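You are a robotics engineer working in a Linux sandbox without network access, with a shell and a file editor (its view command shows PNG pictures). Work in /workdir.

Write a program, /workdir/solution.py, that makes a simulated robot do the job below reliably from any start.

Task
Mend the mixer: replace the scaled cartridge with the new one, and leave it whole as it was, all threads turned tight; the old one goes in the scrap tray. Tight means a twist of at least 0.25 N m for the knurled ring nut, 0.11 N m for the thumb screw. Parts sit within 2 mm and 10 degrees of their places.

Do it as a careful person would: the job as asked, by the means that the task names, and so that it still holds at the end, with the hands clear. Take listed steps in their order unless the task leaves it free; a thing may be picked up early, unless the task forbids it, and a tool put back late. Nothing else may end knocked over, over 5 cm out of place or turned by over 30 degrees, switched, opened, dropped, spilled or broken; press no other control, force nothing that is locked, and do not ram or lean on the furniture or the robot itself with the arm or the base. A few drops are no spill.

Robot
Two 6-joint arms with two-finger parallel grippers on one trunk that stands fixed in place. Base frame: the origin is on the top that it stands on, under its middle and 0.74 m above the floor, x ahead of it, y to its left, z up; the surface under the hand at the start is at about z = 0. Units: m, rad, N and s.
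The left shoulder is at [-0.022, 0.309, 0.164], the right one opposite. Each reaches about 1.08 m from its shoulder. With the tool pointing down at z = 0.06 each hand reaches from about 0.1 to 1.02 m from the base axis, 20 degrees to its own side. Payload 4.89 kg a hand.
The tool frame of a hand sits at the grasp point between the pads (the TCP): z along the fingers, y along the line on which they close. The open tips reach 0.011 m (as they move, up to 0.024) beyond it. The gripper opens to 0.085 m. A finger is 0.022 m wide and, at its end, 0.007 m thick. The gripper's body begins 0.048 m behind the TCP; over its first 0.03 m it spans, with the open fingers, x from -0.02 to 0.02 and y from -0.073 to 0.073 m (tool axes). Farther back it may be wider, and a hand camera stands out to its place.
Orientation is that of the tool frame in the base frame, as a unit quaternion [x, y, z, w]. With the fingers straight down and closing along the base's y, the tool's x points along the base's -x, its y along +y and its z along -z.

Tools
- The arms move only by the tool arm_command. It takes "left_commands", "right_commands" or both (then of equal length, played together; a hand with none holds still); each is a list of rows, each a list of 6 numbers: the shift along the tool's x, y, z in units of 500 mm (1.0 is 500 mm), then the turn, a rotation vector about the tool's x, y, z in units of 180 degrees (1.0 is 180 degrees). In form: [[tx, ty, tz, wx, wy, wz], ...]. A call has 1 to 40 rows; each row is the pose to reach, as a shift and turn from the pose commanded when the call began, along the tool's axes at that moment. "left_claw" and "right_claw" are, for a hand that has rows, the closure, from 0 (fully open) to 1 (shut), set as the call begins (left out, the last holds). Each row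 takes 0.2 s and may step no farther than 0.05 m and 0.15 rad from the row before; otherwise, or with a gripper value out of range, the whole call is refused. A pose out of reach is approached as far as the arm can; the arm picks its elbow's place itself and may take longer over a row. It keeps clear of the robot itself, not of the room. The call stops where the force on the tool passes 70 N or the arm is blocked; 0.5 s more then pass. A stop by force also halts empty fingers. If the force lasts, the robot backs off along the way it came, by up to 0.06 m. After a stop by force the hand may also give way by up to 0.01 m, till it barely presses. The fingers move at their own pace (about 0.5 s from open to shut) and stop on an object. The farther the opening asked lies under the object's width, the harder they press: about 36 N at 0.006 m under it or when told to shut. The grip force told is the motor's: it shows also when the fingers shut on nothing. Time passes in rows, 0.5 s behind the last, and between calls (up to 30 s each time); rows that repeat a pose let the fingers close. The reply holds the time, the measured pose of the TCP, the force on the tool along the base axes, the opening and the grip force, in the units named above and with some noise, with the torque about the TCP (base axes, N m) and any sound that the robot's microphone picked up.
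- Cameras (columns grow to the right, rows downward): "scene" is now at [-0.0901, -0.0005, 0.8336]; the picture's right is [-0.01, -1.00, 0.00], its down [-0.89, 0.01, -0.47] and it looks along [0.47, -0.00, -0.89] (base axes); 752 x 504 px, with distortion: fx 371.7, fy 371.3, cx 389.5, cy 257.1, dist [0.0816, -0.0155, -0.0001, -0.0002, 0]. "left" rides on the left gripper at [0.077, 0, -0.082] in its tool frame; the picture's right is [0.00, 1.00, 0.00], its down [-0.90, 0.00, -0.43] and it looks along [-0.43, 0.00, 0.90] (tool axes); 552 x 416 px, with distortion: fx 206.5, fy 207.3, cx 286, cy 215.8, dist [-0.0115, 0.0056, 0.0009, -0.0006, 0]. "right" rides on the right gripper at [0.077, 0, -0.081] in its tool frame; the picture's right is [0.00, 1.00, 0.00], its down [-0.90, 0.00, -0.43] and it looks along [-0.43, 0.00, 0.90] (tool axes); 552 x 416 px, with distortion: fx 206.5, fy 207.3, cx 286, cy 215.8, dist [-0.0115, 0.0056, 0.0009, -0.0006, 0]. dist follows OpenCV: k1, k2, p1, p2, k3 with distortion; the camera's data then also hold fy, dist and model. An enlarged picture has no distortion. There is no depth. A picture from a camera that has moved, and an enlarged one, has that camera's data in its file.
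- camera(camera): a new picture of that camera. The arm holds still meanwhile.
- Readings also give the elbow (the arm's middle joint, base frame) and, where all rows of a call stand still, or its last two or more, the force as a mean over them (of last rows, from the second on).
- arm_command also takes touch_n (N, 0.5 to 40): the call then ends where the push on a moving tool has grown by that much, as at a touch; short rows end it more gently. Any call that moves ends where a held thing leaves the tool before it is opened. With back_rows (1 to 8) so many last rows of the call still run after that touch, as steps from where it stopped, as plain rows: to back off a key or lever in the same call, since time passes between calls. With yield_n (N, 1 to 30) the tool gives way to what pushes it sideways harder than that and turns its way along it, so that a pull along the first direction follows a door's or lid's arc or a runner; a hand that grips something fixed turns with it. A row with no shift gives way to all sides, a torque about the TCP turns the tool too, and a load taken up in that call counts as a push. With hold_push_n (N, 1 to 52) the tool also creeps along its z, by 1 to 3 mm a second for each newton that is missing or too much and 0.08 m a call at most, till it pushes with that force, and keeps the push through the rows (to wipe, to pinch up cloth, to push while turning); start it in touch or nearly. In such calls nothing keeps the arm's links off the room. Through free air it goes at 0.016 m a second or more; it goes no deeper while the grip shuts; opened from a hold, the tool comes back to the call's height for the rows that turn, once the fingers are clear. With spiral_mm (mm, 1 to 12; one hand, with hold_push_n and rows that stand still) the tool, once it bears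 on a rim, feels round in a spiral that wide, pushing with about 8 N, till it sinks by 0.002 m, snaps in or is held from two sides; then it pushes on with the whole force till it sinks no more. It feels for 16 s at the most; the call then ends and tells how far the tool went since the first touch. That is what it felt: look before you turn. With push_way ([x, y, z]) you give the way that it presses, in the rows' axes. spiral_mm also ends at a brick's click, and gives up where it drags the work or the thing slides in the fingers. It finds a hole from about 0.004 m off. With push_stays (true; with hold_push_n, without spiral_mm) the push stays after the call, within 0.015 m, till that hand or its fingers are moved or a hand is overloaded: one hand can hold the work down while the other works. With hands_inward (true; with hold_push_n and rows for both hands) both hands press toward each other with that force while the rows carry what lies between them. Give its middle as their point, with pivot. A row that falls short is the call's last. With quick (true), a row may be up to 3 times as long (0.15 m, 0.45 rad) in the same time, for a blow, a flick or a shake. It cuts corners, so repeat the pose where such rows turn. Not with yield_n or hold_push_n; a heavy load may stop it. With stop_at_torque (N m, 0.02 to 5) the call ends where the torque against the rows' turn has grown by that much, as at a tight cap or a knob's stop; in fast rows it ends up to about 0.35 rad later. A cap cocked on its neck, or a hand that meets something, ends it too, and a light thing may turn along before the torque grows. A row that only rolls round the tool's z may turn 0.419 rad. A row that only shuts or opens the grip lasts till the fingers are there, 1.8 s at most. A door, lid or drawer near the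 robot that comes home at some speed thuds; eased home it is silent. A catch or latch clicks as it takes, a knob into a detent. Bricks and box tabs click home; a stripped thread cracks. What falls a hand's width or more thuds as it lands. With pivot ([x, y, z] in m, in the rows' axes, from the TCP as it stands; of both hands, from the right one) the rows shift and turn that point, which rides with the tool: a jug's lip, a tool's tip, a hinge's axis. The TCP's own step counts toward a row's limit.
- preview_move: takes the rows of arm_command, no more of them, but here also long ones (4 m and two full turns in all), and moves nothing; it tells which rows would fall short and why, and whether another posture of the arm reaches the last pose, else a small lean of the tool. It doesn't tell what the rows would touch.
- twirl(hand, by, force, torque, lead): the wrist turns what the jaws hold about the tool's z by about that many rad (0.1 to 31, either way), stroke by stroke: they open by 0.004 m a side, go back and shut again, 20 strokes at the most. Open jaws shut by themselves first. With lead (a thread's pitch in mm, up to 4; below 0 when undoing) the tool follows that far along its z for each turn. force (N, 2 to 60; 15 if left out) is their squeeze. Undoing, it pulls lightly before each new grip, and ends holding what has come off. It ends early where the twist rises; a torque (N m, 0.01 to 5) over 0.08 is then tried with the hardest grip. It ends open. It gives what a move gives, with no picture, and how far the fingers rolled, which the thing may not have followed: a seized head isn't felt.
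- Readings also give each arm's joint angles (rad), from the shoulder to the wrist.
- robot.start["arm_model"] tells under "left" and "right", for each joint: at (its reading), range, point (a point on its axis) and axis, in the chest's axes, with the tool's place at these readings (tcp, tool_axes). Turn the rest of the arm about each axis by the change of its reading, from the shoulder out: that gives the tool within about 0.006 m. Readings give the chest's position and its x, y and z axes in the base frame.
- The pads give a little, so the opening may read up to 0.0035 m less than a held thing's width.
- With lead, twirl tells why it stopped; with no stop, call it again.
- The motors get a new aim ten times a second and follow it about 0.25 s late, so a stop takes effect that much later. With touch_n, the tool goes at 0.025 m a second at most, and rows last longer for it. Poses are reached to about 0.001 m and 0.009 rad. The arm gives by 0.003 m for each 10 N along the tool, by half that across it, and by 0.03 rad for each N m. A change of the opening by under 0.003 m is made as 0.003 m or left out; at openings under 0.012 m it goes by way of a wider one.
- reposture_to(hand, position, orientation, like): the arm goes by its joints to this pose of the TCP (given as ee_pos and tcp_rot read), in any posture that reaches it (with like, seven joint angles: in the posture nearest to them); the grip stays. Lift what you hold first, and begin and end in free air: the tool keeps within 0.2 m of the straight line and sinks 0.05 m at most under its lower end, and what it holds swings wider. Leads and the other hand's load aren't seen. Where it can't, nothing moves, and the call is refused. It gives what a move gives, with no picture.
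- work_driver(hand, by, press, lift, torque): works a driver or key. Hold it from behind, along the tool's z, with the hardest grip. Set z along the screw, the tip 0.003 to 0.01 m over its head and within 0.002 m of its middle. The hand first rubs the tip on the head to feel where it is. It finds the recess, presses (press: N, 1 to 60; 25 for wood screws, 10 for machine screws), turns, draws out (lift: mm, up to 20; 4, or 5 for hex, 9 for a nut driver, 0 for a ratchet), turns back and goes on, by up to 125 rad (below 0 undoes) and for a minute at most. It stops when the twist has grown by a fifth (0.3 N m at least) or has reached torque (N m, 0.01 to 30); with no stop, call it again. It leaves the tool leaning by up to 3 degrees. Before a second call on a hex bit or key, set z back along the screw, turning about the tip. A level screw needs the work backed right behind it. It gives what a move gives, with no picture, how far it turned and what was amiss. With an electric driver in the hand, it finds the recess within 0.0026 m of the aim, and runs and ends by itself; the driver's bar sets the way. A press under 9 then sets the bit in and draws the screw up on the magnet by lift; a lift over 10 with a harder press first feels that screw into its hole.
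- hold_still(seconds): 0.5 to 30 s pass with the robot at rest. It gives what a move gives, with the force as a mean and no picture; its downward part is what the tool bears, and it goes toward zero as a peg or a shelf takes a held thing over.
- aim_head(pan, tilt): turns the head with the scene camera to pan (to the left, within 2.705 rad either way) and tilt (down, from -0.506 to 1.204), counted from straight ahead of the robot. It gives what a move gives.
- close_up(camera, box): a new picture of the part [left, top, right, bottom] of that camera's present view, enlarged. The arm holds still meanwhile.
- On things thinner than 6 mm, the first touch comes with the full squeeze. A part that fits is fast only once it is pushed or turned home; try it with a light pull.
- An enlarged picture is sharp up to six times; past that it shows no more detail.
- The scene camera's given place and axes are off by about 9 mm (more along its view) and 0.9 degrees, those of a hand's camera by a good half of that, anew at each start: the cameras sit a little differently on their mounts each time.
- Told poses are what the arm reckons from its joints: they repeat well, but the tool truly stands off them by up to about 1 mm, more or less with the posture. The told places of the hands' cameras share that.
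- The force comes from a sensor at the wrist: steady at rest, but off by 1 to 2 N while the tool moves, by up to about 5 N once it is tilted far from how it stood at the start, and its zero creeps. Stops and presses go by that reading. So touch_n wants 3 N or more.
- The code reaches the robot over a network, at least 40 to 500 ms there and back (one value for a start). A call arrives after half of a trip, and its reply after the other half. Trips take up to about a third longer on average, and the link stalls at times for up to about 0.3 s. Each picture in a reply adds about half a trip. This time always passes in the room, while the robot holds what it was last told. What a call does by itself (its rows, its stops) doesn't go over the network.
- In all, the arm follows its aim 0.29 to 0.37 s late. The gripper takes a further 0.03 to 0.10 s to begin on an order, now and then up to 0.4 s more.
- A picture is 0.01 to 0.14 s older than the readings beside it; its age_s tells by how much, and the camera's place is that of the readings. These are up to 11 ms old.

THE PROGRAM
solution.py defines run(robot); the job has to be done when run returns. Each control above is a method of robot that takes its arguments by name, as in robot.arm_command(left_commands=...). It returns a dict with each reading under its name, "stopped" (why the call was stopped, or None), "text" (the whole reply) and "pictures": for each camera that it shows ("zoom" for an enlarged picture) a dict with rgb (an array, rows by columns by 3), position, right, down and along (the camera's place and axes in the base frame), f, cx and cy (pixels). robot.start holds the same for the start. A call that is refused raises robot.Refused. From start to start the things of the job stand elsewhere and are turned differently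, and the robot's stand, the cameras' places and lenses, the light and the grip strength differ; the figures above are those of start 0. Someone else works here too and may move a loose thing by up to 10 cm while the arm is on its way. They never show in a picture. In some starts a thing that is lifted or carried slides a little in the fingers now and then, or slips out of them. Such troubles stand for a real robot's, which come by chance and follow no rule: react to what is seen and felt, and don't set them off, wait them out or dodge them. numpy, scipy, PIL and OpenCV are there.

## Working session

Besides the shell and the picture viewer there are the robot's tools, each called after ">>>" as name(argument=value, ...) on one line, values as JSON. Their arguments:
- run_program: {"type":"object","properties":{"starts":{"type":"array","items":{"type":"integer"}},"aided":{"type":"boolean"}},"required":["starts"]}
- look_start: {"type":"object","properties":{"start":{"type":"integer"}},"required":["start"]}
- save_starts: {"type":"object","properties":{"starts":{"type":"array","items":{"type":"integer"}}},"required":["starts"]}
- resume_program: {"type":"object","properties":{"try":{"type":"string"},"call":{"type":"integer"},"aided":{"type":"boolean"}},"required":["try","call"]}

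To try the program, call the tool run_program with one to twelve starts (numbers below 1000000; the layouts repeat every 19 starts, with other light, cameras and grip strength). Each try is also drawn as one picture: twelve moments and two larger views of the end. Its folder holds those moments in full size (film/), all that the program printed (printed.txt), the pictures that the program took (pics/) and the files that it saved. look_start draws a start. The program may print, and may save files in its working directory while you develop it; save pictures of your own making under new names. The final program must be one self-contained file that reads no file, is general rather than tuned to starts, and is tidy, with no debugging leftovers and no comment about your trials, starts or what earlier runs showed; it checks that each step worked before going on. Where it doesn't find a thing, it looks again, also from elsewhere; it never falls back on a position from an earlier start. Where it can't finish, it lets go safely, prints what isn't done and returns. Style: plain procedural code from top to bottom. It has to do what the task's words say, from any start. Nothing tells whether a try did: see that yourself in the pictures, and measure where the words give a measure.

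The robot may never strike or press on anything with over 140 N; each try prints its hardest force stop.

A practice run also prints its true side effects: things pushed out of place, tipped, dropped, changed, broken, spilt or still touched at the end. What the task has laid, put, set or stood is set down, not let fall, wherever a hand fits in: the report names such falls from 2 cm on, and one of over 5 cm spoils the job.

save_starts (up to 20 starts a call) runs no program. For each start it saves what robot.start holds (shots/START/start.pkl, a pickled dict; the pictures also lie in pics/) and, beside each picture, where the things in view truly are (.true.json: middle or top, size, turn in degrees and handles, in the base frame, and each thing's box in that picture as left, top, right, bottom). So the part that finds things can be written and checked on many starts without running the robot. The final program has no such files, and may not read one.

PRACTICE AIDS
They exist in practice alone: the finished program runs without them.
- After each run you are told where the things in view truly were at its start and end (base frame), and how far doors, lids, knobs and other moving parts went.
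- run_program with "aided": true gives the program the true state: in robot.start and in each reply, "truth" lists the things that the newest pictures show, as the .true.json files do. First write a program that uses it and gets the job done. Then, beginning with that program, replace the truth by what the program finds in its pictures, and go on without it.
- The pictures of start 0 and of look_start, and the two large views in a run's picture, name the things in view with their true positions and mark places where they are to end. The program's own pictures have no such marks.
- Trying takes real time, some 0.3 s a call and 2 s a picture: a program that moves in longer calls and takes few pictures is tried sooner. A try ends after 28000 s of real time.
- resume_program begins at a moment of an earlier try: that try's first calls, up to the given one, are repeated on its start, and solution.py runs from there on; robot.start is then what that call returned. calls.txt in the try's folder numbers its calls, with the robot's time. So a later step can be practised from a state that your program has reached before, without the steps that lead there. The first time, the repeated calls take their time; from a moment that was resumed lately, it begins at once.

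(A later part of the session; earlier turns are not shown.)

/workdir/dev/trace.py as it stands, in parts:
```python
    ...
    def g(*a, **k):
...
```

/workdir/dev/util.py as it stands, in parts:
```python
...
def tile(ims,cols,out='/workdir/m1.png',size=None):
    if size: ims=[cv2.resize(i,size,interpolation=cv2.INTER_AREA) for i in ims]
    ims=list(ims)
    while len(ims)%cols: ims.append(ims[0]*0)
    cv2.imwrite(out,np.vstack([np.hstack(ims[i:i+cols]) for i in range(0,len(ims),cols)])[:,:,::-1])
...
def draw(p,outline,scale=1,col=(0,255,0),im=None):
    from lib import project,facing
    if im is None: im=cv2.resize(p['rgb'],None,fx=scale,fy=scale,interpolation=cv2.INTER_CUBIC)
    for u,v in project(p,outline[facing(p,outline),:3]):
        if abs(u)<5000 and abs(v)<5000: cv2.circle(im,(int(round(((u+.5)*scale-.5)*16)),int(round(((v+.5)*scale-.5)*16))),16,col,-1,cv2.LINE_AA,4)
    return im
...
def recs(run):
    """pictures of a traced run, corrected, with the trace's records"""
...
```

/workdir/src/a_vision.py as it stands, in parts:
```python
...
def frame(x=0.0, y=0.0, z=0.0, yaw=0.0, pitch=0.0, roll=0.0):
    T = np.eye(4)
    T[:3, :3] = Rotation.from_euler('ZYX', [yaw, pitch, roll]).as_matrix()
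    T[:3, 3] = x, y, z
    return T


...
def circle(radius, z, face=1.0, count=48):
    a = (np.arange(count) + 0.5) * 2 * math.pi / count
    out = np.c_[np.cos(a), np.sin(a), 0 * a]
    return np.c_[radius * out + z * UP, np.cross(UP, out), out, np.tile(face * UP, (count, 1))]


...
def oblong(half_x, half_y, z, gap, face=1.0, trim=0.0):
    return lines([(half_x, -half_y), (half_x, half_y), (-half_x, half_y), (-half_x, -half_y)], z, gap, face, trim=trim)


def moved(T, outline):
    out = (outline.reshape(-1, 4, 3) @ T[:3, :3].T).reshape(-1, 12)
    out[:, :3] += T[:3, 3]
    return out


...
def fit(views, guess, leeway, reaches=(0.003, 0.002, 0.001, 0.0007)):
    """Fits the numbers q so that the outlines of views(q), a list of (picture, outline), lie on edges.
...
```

```bash
cd /workdir && cat t6.py; cat runs/024_start0/trace.txt | cut -c1-260 | sed 's/{.*//' | tail -n 120; nproc
```

```text
import sys,time; sys.path.insert(0,'dev')
from util import *; from lib import *
np.set_printoptions(precision=2,suppress=True,linewidth=160)
D={r['n']:r for r in recs('024')}
def lin(model,g0):
    m0=model(g0); N=len(g0); J=np.array([(model(g0+1e-7*np.eye(N)[i])-m0)/1e-7 for i in range(N)]); return lambda g:m0+np.tensordot(g-g0,J,1)
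def cart(g):
    return np.vstack([oblong(g[0],g[0],0.084,0.0015,trim=0.001),circle(g[1],0.084,count=12),circle(g[2],g[3],count=32),circle(g[4],g[5],count=32),circle(g[6],g[7],-1,32),circle(g[8],0,-1,32)])
g0=np.array([0.00471,0.0028,0.0126,0.0615,0.0172,0.0485,0.0175,0.008,0.0175]); M=lin(cart,g0)
Ts=[frame(0.2319,-0.3013,0,math.radians(174))]*2+[D[n]['tools']['left']@D[n]['held']['grasp'] for n in (122,107)]
Ts[2]=Ts[2]@frame(yaw=-0.03)
ps=[D[n]['pic'] for n in (113,116,122,107)]
V=lambda q:[(p,moved(frame(*q[9+3*k:11+3*k])@T@frame(yaw=q[11+3*k]),M(q[:9]))) for k,p,T in zip((0,0,1,2),ps,Ts)]
q,sh=fit(V,np.r_[g0,[0]*9],[0.001]*9+[0.0005,0.0005,0.05]*3,(0.0015,0.001,0.001,0.0007,0.0005,0.0005)); print(q*1000,sh)
ims=[draw(p,e,2)[150:,300:800] for p,e in V(q)]
for n,name,model,g0 in ((69,'shroud',lambda g:np.vstack([circle(g[0],0.021),circle(g[1],0.021,count=32),circle(g[2],0,-1)]),[0.0285,0.0138,0.029]),(96,'nut',lambda g:np.vstack([circle(g[0],0.013),circle(g[1],0.013,count=32),circle(g[2],0,-1)]),[0.0248,0.0135,0.0252])):
    g0=np.array(g0); M=lin(model,g0); T=D[n]['tools']['left']@D[n]['held']['grasp']; print(D[n]['held']['grasp'][:3,3]*1000)
    if name=='nut': T=frame(z=-0.0005)@T
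    V=lambda q:[(D[n]['pic'],moved(frame(*q[3:5])@T,M(q[:3])))]
    q,sh=fit(V,np.r_[g0,0,0],[0.001]*5,(0.0015,0.001,0.0007,0.0005)); print(name,q*1000,sh)
    ims+=[draw(p,e,2)[150:,300:800] for p,e in V(q)]
tile(ims,3)
set_down left lever
  #56 t=120.4 arm n=11 p=[  80.1 -160.4   71.3] y=-74.7 F=[0.3, 1.1, -2.5] Tz=-0.02 w=0.0441 g=35.9  left joints allow a turn about the tool's z of: [2.967, -2.967]
measure_in_hand
  #57 close_up camera=left box=[85, 56, 485, 358] 
   -> fit ([ 0.     -0.0001  0.0013 -0.0433  0.    ], 0.6802) 
   -> fit ([-0.0008 -0.      0.0022 -0.0548 -0.    ], 0.6625) 
   -> measure_in_hand True <[-0.1 -0.1 28. ] yaw -179.9 tilt 2.2> world <[  80.2 -160.5   43.3] yaw 105.2 tilt 2.1>
  #58 t=124.3 arm touch_n=4 n=17 p=[  80.7 -160.9   26.8] y=-74.2 F=[0.5, 0.8, -0.3] Tz=-0.01 w=0.0441 g=35.5 stopped in row 16 (left hand): the force on the tool changed by as much as was asked; the commanded pose now lies on the row's line, as far along as t
  #59 t=125.6 arm n=2 claw=0.247 p=[  80.7 -160.9   26.7] y=-74.2 F=[0.5, 0.5, -0.7] Tz=0.0 w=0.0645 g=0.1  left joints allow a turn about the tool's z of: [2.967, -2.967]
  #60 t=127.0 arm n=4 p=[  81.5 -162.1   72.1] y=-74.2 F=[0.0, 1.1, -0.4] Tz=-0.02 w=0.0645 g=0.1  left joints allow a turn about the tool's z of: [2.967, -2.967]
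take_from_mixer shroud
  #61 t=129.9 arm n=11 claw=0.106 p=[ 244.1 -131.   213.7] y=-58.0 F=[-0.2, 0.7, -0.1] Tz=-0.01 w=0.0764 g=0.0  left joints allow a turn about the tool's z of: [2.967, -2.967]
  #62 t=132.7 arm touch_n=4 n=11 p=[ 245.2 -129.4  175.5] y=-57.5 F=[0.1, 0.3, 0.5] Tz=0.0 w=0.0764 g=0.0  left joints allow a turn about the tool's z of: [2.967, -2.967]
  #63 t=134.4 arm n=2 claw=1.0 p=[ 244.6 -130.2  175.5] y=-57.5 F=[-3.8, 1.0, 2.8] Tz=0.05 w=0.0571 g=35.6  left joints allow a turn about the tool's z of: [2.967, -2.967]
  #64 t=135.4 arm n=2 p=[ 244.6 -130.2  175.5] y=-57.4 F=[-0.5, 0.7, 2.4] Tz=0.07 w=0.0571 g=36.4  left joints allow a turn about the tool's z of: [2.967, -2.967]
  #65 t=136.9 arm touch_n=40 n=4 p=[ 244.6 -130.   186.7] y=-57.5 F=[-0.1, 1.2, -1.1] Tz=-0.02 w=0.0571 g=35.8  left joints allow a turn about the tool's z of: [2.967, -2.967] | heard: pop
  #66 t=138.5 arm n=5 p=[ 243.4 -129.9  236.6] y=-57.5 F=[0.3, 0.2, -1.4] Tz=-0.03 w=0.0571 g=35.4  left joints allow a turn about the tool's z of: [2.967, -2.967]
free_place left shroud
  #67 preview every row is in reach
   -> free_place <[ 80. 110.   0.] yaw 86.3 tilt 0.0> 
set_down left shroud
  #68 t=142.4 arm n=14 p=[ 81.3 110.6  70.6] y=-60.7 F=[0.5, 0.3, -0.9] Tz=0.0 w=0.0571 g=35.6  left joints allow a turn about the tool's z of: [2.967, -2.967]
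measure_in_hand
  #69 close_up camera=left box=[156, 170, 414, 365] 
   -> fit ([-0.0001 -0.0001  0.0011 -0.0006  0.    ], 0.8463) 
   -> fit ([-0.0002 -0.0001  0.0012 -0.0033  0.    ], 0.8512) 
   -> measure_in_hand True <[-0.1 -0.1 26.7] yaw -147.0 tilt 0.4> world <[ 81.3 110.4  43.9] yaw 86.3 tilt 0.5>
  #70 t=146.3 arm touch_n=4 n=17 p=[ 79.7 108.9  25.6] y=-60.7 F=[-0.2, 0.7, 0.9] Tz=-0.01 w=0.0571 g=35.6 stopped in row 16 (left hand): the force on the tool changed by as much as was asked; the commanded pose now lies on the row's line, as far along as t le
  #71 t=147.6 arm n=2 claw=0.106 p=[ 79.7 108.9  25.6] y=-60.7 F=[0.4, 0.8, 0.8] Tz=-0.01 w=0.0764 g=0.1  left joints allow a turn about the tool's z of: [2.967, -2.967]
  #72 t=149.0 arm n=4 p=[ 79.7 109.   70.8] y=-60.6 F=[0.1, 0.8, -1.0] Tz=-0.01 w=0.0764 g=0.2  left joints allow a turn about the tool's z of: [2.967, -2.967]
take_from_mixer ring nut
unscrew ring nut
  #73 t=155.3 arm n=28 claw=0.224 p=[ 243.4 -131.1  210.1] y=141.4 F=[0.1, 1.3, 0.3] Tz=-0.01 w=0.0664 g=0.1  left joints allow a turn about the tool's z of: [0.175, -5.76]
  #74 t=157.9 arm touch_n=4 n=10 p=[ 244.9 -129.9  175.8] y=141.4 F=[0.1, 0.0, -0.4] Tz=-0.01 w=0.0659 g=0.0  left joints allow a turn about the tool's z of: [0.175, -5.76]
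  #75 t=159.2 arm n=2 claw=1.0 p=[ 244.3 -130.1  176.3] y=141.4 F=[-0.6, 0.1, 2.6] Tz=-0.07 w=0.0504 g=35.8  left joints allow a turn about the tool's z of: [0.175, -5.76]
  #76 t=163.1 arm n=16 p=[ 244.7 -130.1  177.4] y=102.7 F=[0.4, 0.3, 1.6] Tz=0.03 w=0.0504 g=35.4  left joints allow a turn about the tool's z of: [5.76, -0.175]
  #77 t=164.3 arm n=2 claw=0.224 p=[ 244.6 -129.8  176.3] y=102.2 F=[-0.4, 1.1, 0.0] Tz=-0.01 w=0.0659 g=0.1  left joints allow a turn about the tool's z of: [5.76, -0.175]
  #78 t=167.8 arm n=14 p=[ 245.3 -130.2  176.4] y=141.2 F=[-0.3, -0.6, -0.1] Tz=0.0 w=0.0659 g=0.0  left joints allow a turn about the tool's z of: [0.175, -5.76]
  #79 t=169.6 arm n=2 claw=1.0 p=[ 245.1 -130.4  176.6] y=141.4 F=[0.0, -5.1, -0.3] Tz=-0.04 w=0.0508 g=35.5  left joints allow a turn about the tool's z of: [0.175, -5.76]
  #80 t=173.5 arm n=16 p=[ 244.7 -130.4  177.9] y=102.5 F=[0.1, -3.1, -0.9] Tz=-0.07 w=0.0508 g=35.7  left joints allow a turn about the tool's z of: [5.76, -0.175]
  #81 t=174.7 arm n=2 claw=0.224 p=[ 244.5 -129.4  178. ] y=102.5 F=[-0.2, 1.0, -0.7] Tz=-0.02 w=0.0664 g=0.0  left joints allow a turn about the tool's z of: [5.76, -0.175]
  #82 t=178.2 arm n=14 p=[ 244.6 -129.6  177.8] y=141.0 F=[0.0, 0.1, -0.6] Tz=-0.01 w=0.0664 g=0.0  left joints allow a turn about the tool's z of: [0.175, -5.76]
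  #83 t=180.0 arm n=2 claw=1.0 p=[ 244.6 -130.2  178.4] y=141.5 F=[0.3, 0.6, -0.2] Tz=0.02 w=0.0508 g=35.2  left joints allow a turn about the tool's z of: [0.175, -5.76]
  #84 t=183.9 arm n=16 p=[ 244.6 -130.   179.7] y=102.3 F=[0.0, 0.7, -0.5] Tz=-0.03 w=0.0508 g=35.6  left joints allow a turn about the tool's z of: [5.76, -0.175]
  #85 t=185.3 arm n=4 p=[ 244.6 -130.   179.7] y=102.3 F=[0.2, 0.2, -9.6] Tz=-0.01 w=0.0508 g=35.3  left joints allow a turn about the tool's z of: [5.76, -0.175]
  #86 t=186.2 arm n=1 p=[ 244.6 -130.   179.7] y=102.3 F=[-0.5, 1.4, -1.5] Tz=-0.01 w=0.0508 g=35.7  left joints allow a turn about the tool's z of: [5.76, -0.175]
  #87 t=187.4 arm n=2 claw=0.224 p=[ 244.5 -130.   179.7] y=102.3 F=[-0.4, 0.6, -0.3] Tz=-0.02 w=0.0659 g=0.0  left joints allow a turn about the tool's z of: [5.76, -0.175]
  #88 t=190.8 arm n=14 p=[ 245.  -130.1  179.2] y=141.3 F=[0.6, 1.1, -0.5] Tz=-0.01 w=0.0659 g=0.0  left joints allow a turn about the tool's z of: [0.175, -5.76]
  #89 t=192.7 arm n=2 claw=1.0 p=[ 244.9 -130.3  179.4] y=141.3 F=[0.9, -2.6, -0.6] Tz=0.0 w=0.05 g=35.9  left joints allow a turn about the tool's z of: [0.175, -5.76]
  #90 t=196.5 arm n=16 p=[ 244.8 -130.1  180. ] y=102.2 F=[-0.7, 0.7, -0.7] Tz=-0.01 w=0.05 g=35.9  left joints allow a turn about the tool's z of: [5.76, -0.175]
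  #91 t=198.0 arm n=4 p=[ 244.6 -130.2  182.3] y=102.1 F=[-0.1, 0.6, -2.1] Tz=-0.01 w=0.05 g=35.6  left joints allow a turn about the tool's z of: [5.76, -0.175]
  #92 t=199.5 arm touch_n=40 n=4 p=[ 244.9 -130.4  194.5] y=102.1 F=[0.3, 0.1, -1.9] Tz=-0.03 w=0.05 g=36.2  left joints allow a turn about the tool's z of: [5.76, -0.175]
  #93 t=201.1 arm n=5 p=[ 244.4 -129.8  242.6] y=102.1 F=[0.2, 0.5, -1.6] Tz=-0.02 w=0.05 g=35.3  left joints allow a turn about the tool's z of: [5.76, -0.175]
free_place left ring nut
  #94 preview every row is in reach
   -> free_place <[440. 170.   0.] yaw -28.7 tilt 0.0> 
set_down left ring nut
  #95 t=206.5 arm n=22 p=[439.5 170.5  68.3] y=-15.9 F=[-0.6, 0.2, -1.0] Tz=-0.01 w=0.05 g=35.4  left joints allow a turn about the tool's z of: [2.967, -2.967]
measure_in_hand
  #96 close_up camera=left box=[159, 170, 411, 360] 
   -> fit ([ 0.0005  0.0004  0.0024 -0.0139  0.    ], 0.9667) 
   -> fit ([ 0.0004  0.0004  0.0026 -0.0172  0.    ], 0.9568) 
   -> measure_in_hand True <[ 0.1  0.4 25.2] yaw 12.5 tilt 0.7> world <[439.6 170.8  43.1] yaw -28.4 tilt 1.1>
  #97 t=210.5 arm touch_n=4 n=17 p=[440.7 169.5  24.1] y=-16.3 F=[-0.3, 0.5, -0.3] Tz=-0.01 w=0.05 g=35.4 stopped in row 16 (left hand): the force on the tool changed by as much as was asked; the commanded pose now lies on the row's line, as far along as t lef
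  #98 t=211.7 arm n=2 claw=0.224 p=[440.8 169.5  24.1] y=-16.3 F=[-0.3, 0.0, -0.2] Tz=-0.01 w=0.0664 g=0.0  left joints allow a turn about the tool's z of: [2.967, -2.967]
  #99 t=213.2 arm n=4 p=[440.8 169.6  69.3] y=-16.3 F=[0.3, 0.3, -0.4] Tz=-0.03 w=0.0664 g=0.0  left joints allow a turn about the tool's z of: [2.967, -2.967]
take_from_mixer old cartridge
  #100 t=217.6 arm n=19 claw=0.412 p=[ 245.5 -131.   227.9] y=-58.0 F=[0.5, 0.5, 0.0] Tz=0.0 w=0.0504 g=0.2  left joints allow a turn about the tool's z of: [2.967, -2.967]
  #101 t=220.5 arm touch_n=4 n=11 p=[ 244.3 -130.   188.7] y=-58.0 F=[0.4, -0.5, -0.6] Tz=-0.01 w=0.0504 g=0.1  left joints allow a turn about the tool's z of: [2.967, -2.967]
  #102 t=222.3 arm n=2 claw=1.0 p=[ 244.2 -130.1  188.8] y=-58.2 F=[-0.6, 0.2, -0.3] Tz=-0.01 w=0.0256 g=35.3  left joints allow a turn about the tool's z of: [2.967, -2.967]
  #103 t=223.8 arm touch_n=40 n=4 p=[ 244.2 -130.1  201. ] y=-58.2 F=[-0.1, 0.4, -1.7] Tz=-0.02 w=0.0256 g=35.8  left joints allow a turn about the tool's z of: [2.967, -2.967]
  #104 t=225.4 arm n=5 p=[ 244.2 -130.   250.5] y=-58.2 F=[0.1, 0.7, -1.3] Tz=-0.03 w=0.0256 g=35.8  left joints allow a turn about the tool's z of: [2.967, -2.967]
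  #105 preview every row is in reach
set_down left old cartridge
  #106 t=229.5 arm n=17 p=[258.3 155.4 127.3] y=-28.1 F=[0.5, 1.1, -0.1] Tz=-0.01 w=0.0256 g=35.5  left joints allow a turn about the tool's z of: [2.967, -2.967]
measure_in_hand
  #107 close_up camera=left box=[179, 160, 390, 319] 
   -> fit ([-0.0005  0.      0.002  -0.0139 -0.0141], 0.5092) 
   -> fit ([-0.0028  0.0002  0.0049  0.0078 -0.0064], 0.5986) 
   -> measure_in_hand True <[-1.9  0.2 82.7] yaw -147.4 tilt 0.8> world <[260.1 154.8  44.6] yaw 119.2 tilt 0.8>
  #108 t=234.1 arm touch_n=4 n=17 p=[255.5 155.3  82. ] y=-28.2 F=[0.3, 0.4, -0.4] Tz=0.0 w=0.0256 g=35.6 stopped in row 17 (left hand): the force on the tool changed by as much as was asked; the commanded pose now lies on the row's line, as far along as t lef
  #109 t=235.4 arm n=2 claw=0.412 p=[255.5 155.3  81.9] y=-28.2 F=[0.4, 0.6, -0.8] Tz=0.01 w=0.0504 g=0.0  left joints allow a turn about the tool's z of: [2.967, -2.967]
  #110 t=236.8 arm n=4 p=[254.9 156.4 126.5] y=-28.1 F=[0.0, 0.5, -1.0] Tz=-0.02 w=0.0504 g=0.0  left joints allow a turn about the tool's z of: [2.967, -2.967]
take_from_table left new cartridge
  #111 preview every row is in reach
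  #112 t=242.3 arm n=24 claw=0.412 p=[ 237.6 -300.1  123.3] y=-57.7 F=[0.0, 0.5, 0.4] Tz=0.0 w=0.0504 g=0.2  left joints allow a turn about the tool's z of: [3.142, -2.793]
measure left new cartridge
  #113 close_up camera=left box=[171, 123, 396, 293] 
   -> search (0.4903, <[ 231.7 -301.3    0. ] yaw 76.0 tilt 0.0>) 
   -> fit ([ 0.     -0.0001 -0.0001  0.0362], 0.6829) 
   -> measure True <[ 231.9 -301.3   -0.1] yaw 168.1 tilt 0.0>
  #114 preview every row is in reach
  #115 t=243.9 arm n=3 claw=0.412 p=[ 231.5 -300.8  122.6] y=-57.8 F=[-0.2, 0.5, 0.7] Tz=-0.02 w=0.0504 g=0.1  left joints allow a turn about the tool's z of: [3.142, -2.793]
measure left new cartridge
  #116 close_up camera=left box=[172, 126, 396, 296] 
   -> search (0.4889, <[ 231.9 -301.3    0. ] yaw 86.0 tilt 0.0>) 
   -> fit ([ 0.0001 -0.     -0.0001 -0.0097], 0.6645) 
   -> measure True <[ 231.9 -301.2   -0.1] yaw 175.4 tilt 0.0>
  #117 preview every row is in reach
  #118 t=247.4 arm touch_n=4 n=12 p=[ 232.  -301.3   77.5] y=-57.8 F=[-0.2, 0.7, 0.0] Tz=-0.01 w=0.0504 g=0.1  left joints allow a turn about the tool's z of: [3.142, -2.793]
  #119 t=249.0 arm n=2 claw=1.0 p=[ 231.9 -301.3   77.7] y=-57.8 F=[-0.1, 0.4, 0.9] Tz=-0.01 w=0.0256 g=36.1  left joints allow a turn about the tool's z of: [3.142, -2.793]
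  #120 t=250.3 arm n=3 p=[ 232.  -301.3  102.6] y=-57.8 F=[0.2, 1.2, -2.0] Tz=-0.03 w=0.0256 g=35.8  left joints allow a turn about the tool's z of: [3.142, -2.793]
   -> take_from_table True 
slide_on new cartridge
  #121 t=254.5 arm n=18 p=[ 245.4 -130.2  257.9] y=-143.8 F=[-0.5, 0.6, -0.1] Tz=-0.02 w=0.0256 g=35.1  left joints allow a turn about the tool's z of: [1.571, -4.538]
measure_in_hand
  #122 close_up camera=left box=[179, 160, 390, 319] 
   -> fit ([-0.0043 -0.0001  0.0033  0.0318 -0.0053], 0.6101) 
   -> fit ([-0.0067 -0.0002  0.0059  0.0166  0.0079], 0.6211) 
   -> measure_in_hand True <[-5.3 -0.2 83.7] yaw 126.3 tilt 1.2> world <[ 240.6 -132.8  174.2] yaw 89.9 tilt 1.1>
  #123 t=258.3 arm touch_n=4 n=40 p=[ 250.3 -126.9  235.4] y=-144.4 F=[-0.9, 1.0, -0.8] Tz=-0.01 w=0.0256 g=36.1 stopped in row 15 (left hand): the force on the tool changed by as much as was asked; the commanded pose now lies on the row's line, as far along a
  #124 t=260.2 arm hold_push_n=8 n=6 p=[ 250.3 -127.1  233.8] y=-144.4 F=[-2.4, 1.8, 6.8] Tz=-0.01 w=0.0256 g=35.8  left joints allow a turn about the tool's z of: [1.396, -4.538]
  #125 t=267.2 arm hold_push_n=8 spiral_mm=4 n=2 p=[ 245.6 -126.3  221.9] y=-143.3 F=[-1.1, 0.9, -0.5] Tz=0.0 w=0.0256 g=36.1 stopped in row 2 (left hand): it sank and bears again, or is held from two sides; the commanded pose is now the measured one left join
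  #126 t=269.0 arm hold_push_n=8 n=6 p=[ 245.5 -126.8  207.6] y=-143.4 F=[-0.9, 3.6, 0.6] Tz=-0.01 w=0.0256 g=36.2  left joints allow a turn about the tool's z of: [1.571, -4.538]
  #127 t=270.9 arm hold_push_n=8 n=6 p=[ 245.2 -126.8  195.2] y=-143.4 F=[0.2, 4.1, 0.8] Tz=-0.02 w=0.0256 g=35.8  left joints allow a turn about the tool's z of: [1.571, -4.538]
  #128 t=272.7 arm hold_push_n=15 n=6 p=[ 245.4 -128.1  188.7] y=-143.5 F=[-1.4, 4.3, 13.6] Tz=-0.04 w=0.0256 g=35.3  left joints allow a turn about the tool's z of: [1.571, -4.538]
  #129 t=274.4 arm n=2 claw=0.412 p=[ 245.4 -128.1  188.7] y=-143.4 F=[-0.5, 0.3, 0.0] Tz=-0.02 w=0.0504 g=0.1  left joints allow a turn about the tool's z of: [1.571, -4.538]
check_seated new cartridge
  #130 t=275.8 arm n=4 claw=0.412 p=[ 245.1 -129.5  226.5] y=-143.4 F=[-0.1, 0.9, -1.3] Tz=-0.03 w=0.0504 g=0.0  left joints allow a turn about the tool's z of: [1.571, -4.538]
  SETBACK in check_seated the left hand cannot reach where it should go
2
```

```bash
cd /workdir && cat > t7.py <<'E'
import sys; sys.path.insert(0,'dev')
from util import *; from lib import *
D={r['n']:r for r in recs('024')}
ims=[]
for n in (113,116,122,107):
    p=D[n]['pic']; print(p['rgb'].shape,p['f']); ims.append(cv2.resize(p['rgb'],None,fx=1.5,fy=1.5,interpolation=cv2.INTER_CUBIC))
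tile(ims,2)
E
python3 t7.py
```

```text
(417, 552, 3) 503.9
(417, 552, 3) 506.2
(417, 552, 3) 538.3
(417, 552, 3) 538.3
```

View /workdir/m1.png

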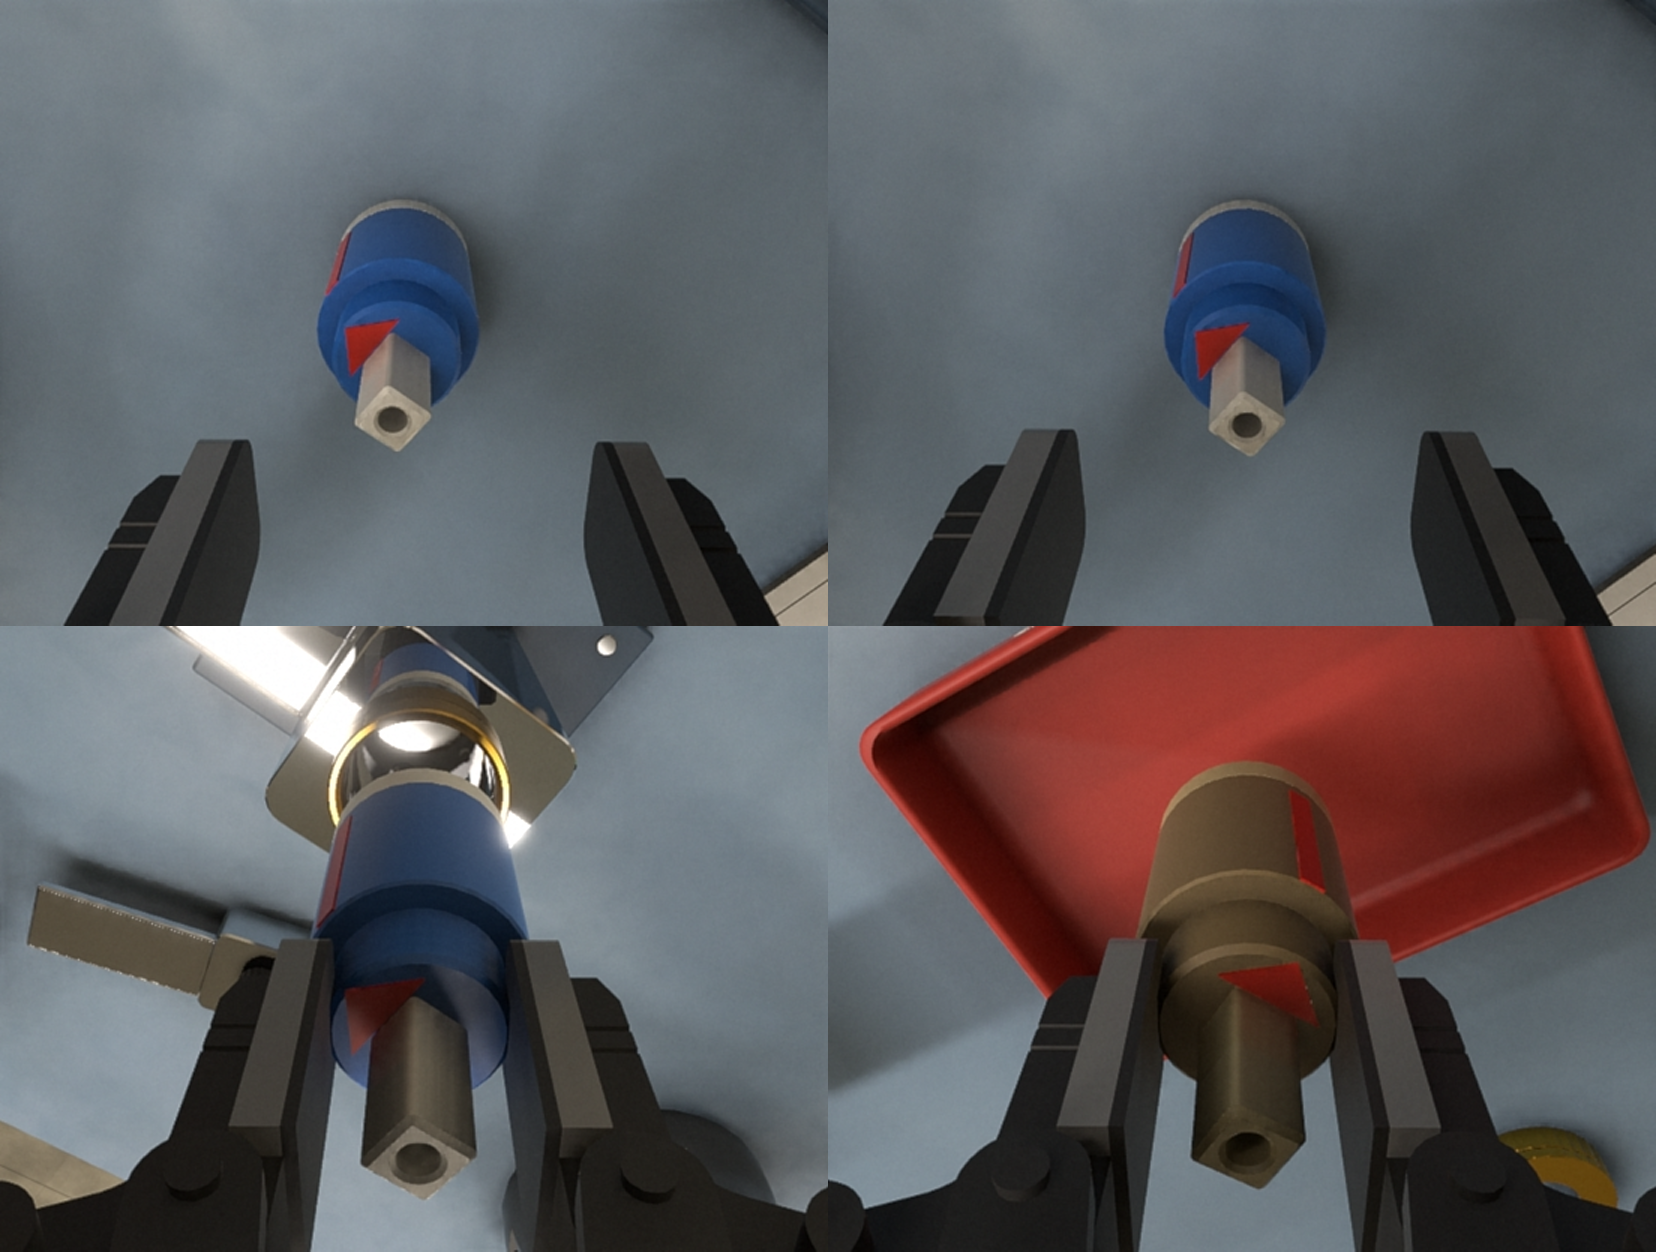

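```bash
cd /workdir && cat > t6.py <<'E'
import sys,time; sys.path.insert(0,'dev')
from util import *; from lib import *
np.set_printoptions(precision=2,suppress=True,linewidth=160)
D={r['n']:r for r in recs('024')}
def lin(model,g0):
    m0=model(g0); N=len(g0); J=np.array([(model(g0+1e-7*np.eye(N)[i])-m0)/1e-7 for i in range(N)]); return lambda g:m0+np.tensordot(g-g0,J,1)
def cart(g):
    return np.vstack([oblong(g[0],g[0],0.084,0.0015,trim=0.001),circle(g[1],0.084,count=12),circle(g[2],g[3],count=32),circle(g[4],g[5],count=32),circle(g[4],g[6],-1,32),circle(g[4],g[7],-1,32),circle(g[2],g[5],-1,32)])
g0=np.array([0.00471,0.0028,0.0126,0.0615,0.0172,0.0485,0.013,0.005]); M=lin(cart,g0)
Ts=[frame(0.2319,-0.3013,0,math.radians(174))]*2+[D[n]['tools']['left']@D[n]['held']['grasp'] for n in (122,107)]
print([np.linalg.inv(D[n]['tools']['left'])@T for n,T in zip((122,107),Ts[2:])])
Ts[2]=Ts[2]@frame(yaw=-0.03)
ps=[D[n]['pic'] for n in (113,116,122,107)]
N=len(g0)
V=lambda q:[(p,moved(frame(*q[N+3*k:N+2+3*k])@T@frame(yaw=q[N+2+3*k]),M(q[:N]))) for k,p,T in zip((0,0,1,2),ps,Ts)]
q,sh=fit(V,np.r_[g0,[0]*9],[0.001]*5+[0.003]*3+[0.0005,0.0005,0.05]*3,(0.0015,0.001,0.001,0.0007,0.0005,0.0005)); print(q*1000,sh)
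ims=[draw(p,e,2.4)[150:1000,400:950] for p,e in V(q)]
tile(ims[1:],3)
E
python3 t6.py
```

```text
[array([[ 0.6 , -0.8 , -0.  ,  0.  ],
       [-0.8 , -0.6 , -0.  , -0.  ],
       [-0.  ,  0.  , -1.  ,  0.08],
       [ 0.  ,  0.  ,  0.  ,  1.  ]]), array([[ 0.85,  0.53, -0.01,  0.  ],
       [ 0.53, -0.85, -0.  ,  0.  ],
       [-0.01, -0.  , -1.  ,  0.08],
       [ 0.  ,  0.  ,  0.  ,  1.  ]])]
[ 4.96  2.5  12.66 61.73 17.06 50.28 13.83  6.07 -0.19  0.25 -0.5  -0.74 -0.03 -0.49 -0.62 -0.01  1.03] 0.7249750300229515
```

View /workdir/m1.png

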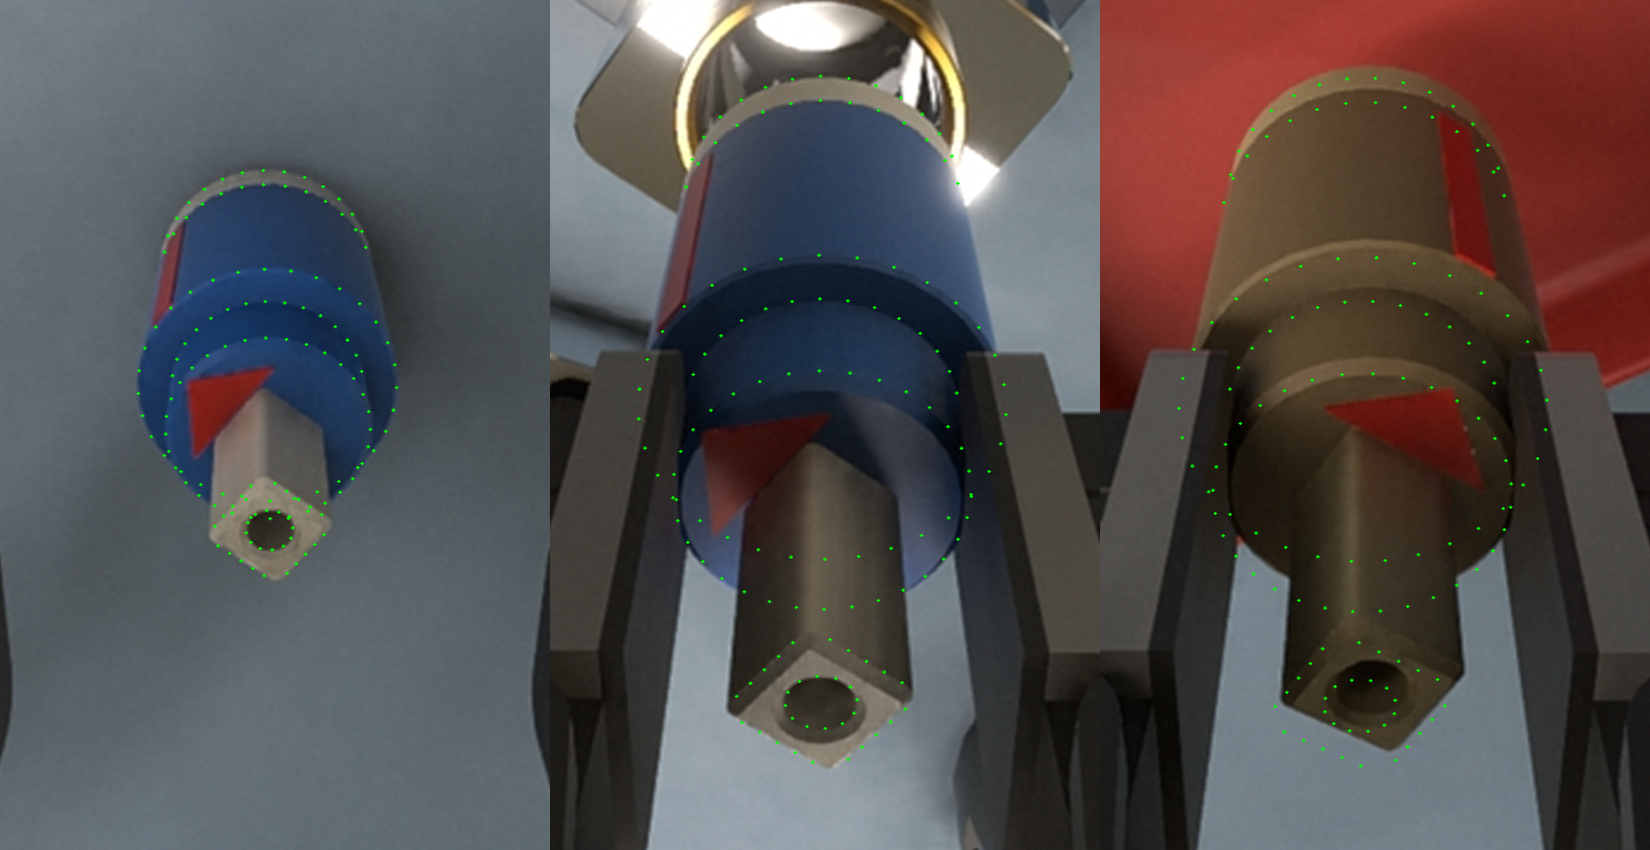

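```bash
cd /workdir && cat > t6.py <<'E'
import sys,time; sys.path.insert(0,'dev')
from util import *; from lib import *
np.set_printoptions(precision=2,suppress=True,linewidth=160)
D={r['n']:r for r in recs('024')}
def lin(model,g0):
    m0=model(g0); N=len(g0); J=np.array([(model(g0+1e-7*np.eye(N)[i])-m0)/1e-7 for i in range(N)]); return lambda g:m0+np.tensordot(g-g0,J,1)
def cart(g):
    return np.vstack([oblong(g[0],g[0],0.0836,0.0015,trim=0.001),circle(g[1],0.084,count=12),circle(g[2],g[3],count=32),circle(g[4],g[5],count=32),circle(g[8],g[6],-1,32),circle(g[8],g[7],-1,32),circle(g[9],g[5],-1,32)])
g0=np.array([0.0048,0.003,0.0122,0.062,0.0172,0.050,0.014,0.006,0.0175,0.013]); M=lin(cart,g0)
Ts=[frame(0.2319,-0.3013,0,math.radians(174))]*2+[D[n]['tools']['left']@D[n]['held']['grasp'] for n in (122,107)]
Ts[2]=Ts[2]@frame(yaw=-0.03)
tl=[np.eye(4)]+[D[n]['tools']['left'] for n in (122,107)]
for k in (1,2): print((np.linalg.inv(tl[k])@Ts[k+1])[:3,3]*1000)
ps=[D[n]['pic'] for n in (113,116,122,107)]
N=len(g0)
V=lambda q:[(p,moved(tl[k]@frame(*q[N+4*k:N+3+4*k])@np.linalg.inv(tl[k])@T@frame(yaw=q[N+3+4*k]),M(q[:N]))) for k,p,T in zip((0,0,1,2),ps,Ts)]
q,sh=fit(V,np.r_[g0,[0]*8,0.001,0,0,0],[0.001]*5+[0.003]*3+[0.001]*2+[0.0005,0.0005,0.0001,0.05]+[0.001,0.0005,0.0003,0.05]*2,(0.001,0.001,0.0007,0.0005,0.0005)); print(q[:N]*1000,q[N:].reshape(3,4)*1000,sh)
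ims=[draw(p,e,2.4)[150:1000,400:950] for p,e in V(q)]
tile(ims[1:],3)
E
python3 t6.py
```

```text
[ 0.36 -0.   77.83]
[ 0.32  0.   77.8 ]
[ 4.95  2.51 12.67 61.67 17.13 50.11 14.05  6.47 17.2  12.61] [[-0.14  0.18 -0.   -2.03]
 [-0.8  -0.44 -0.05  0.07]
 [ 1.98  0.38  0.11 -0.96]] 0.8105342057068102
```

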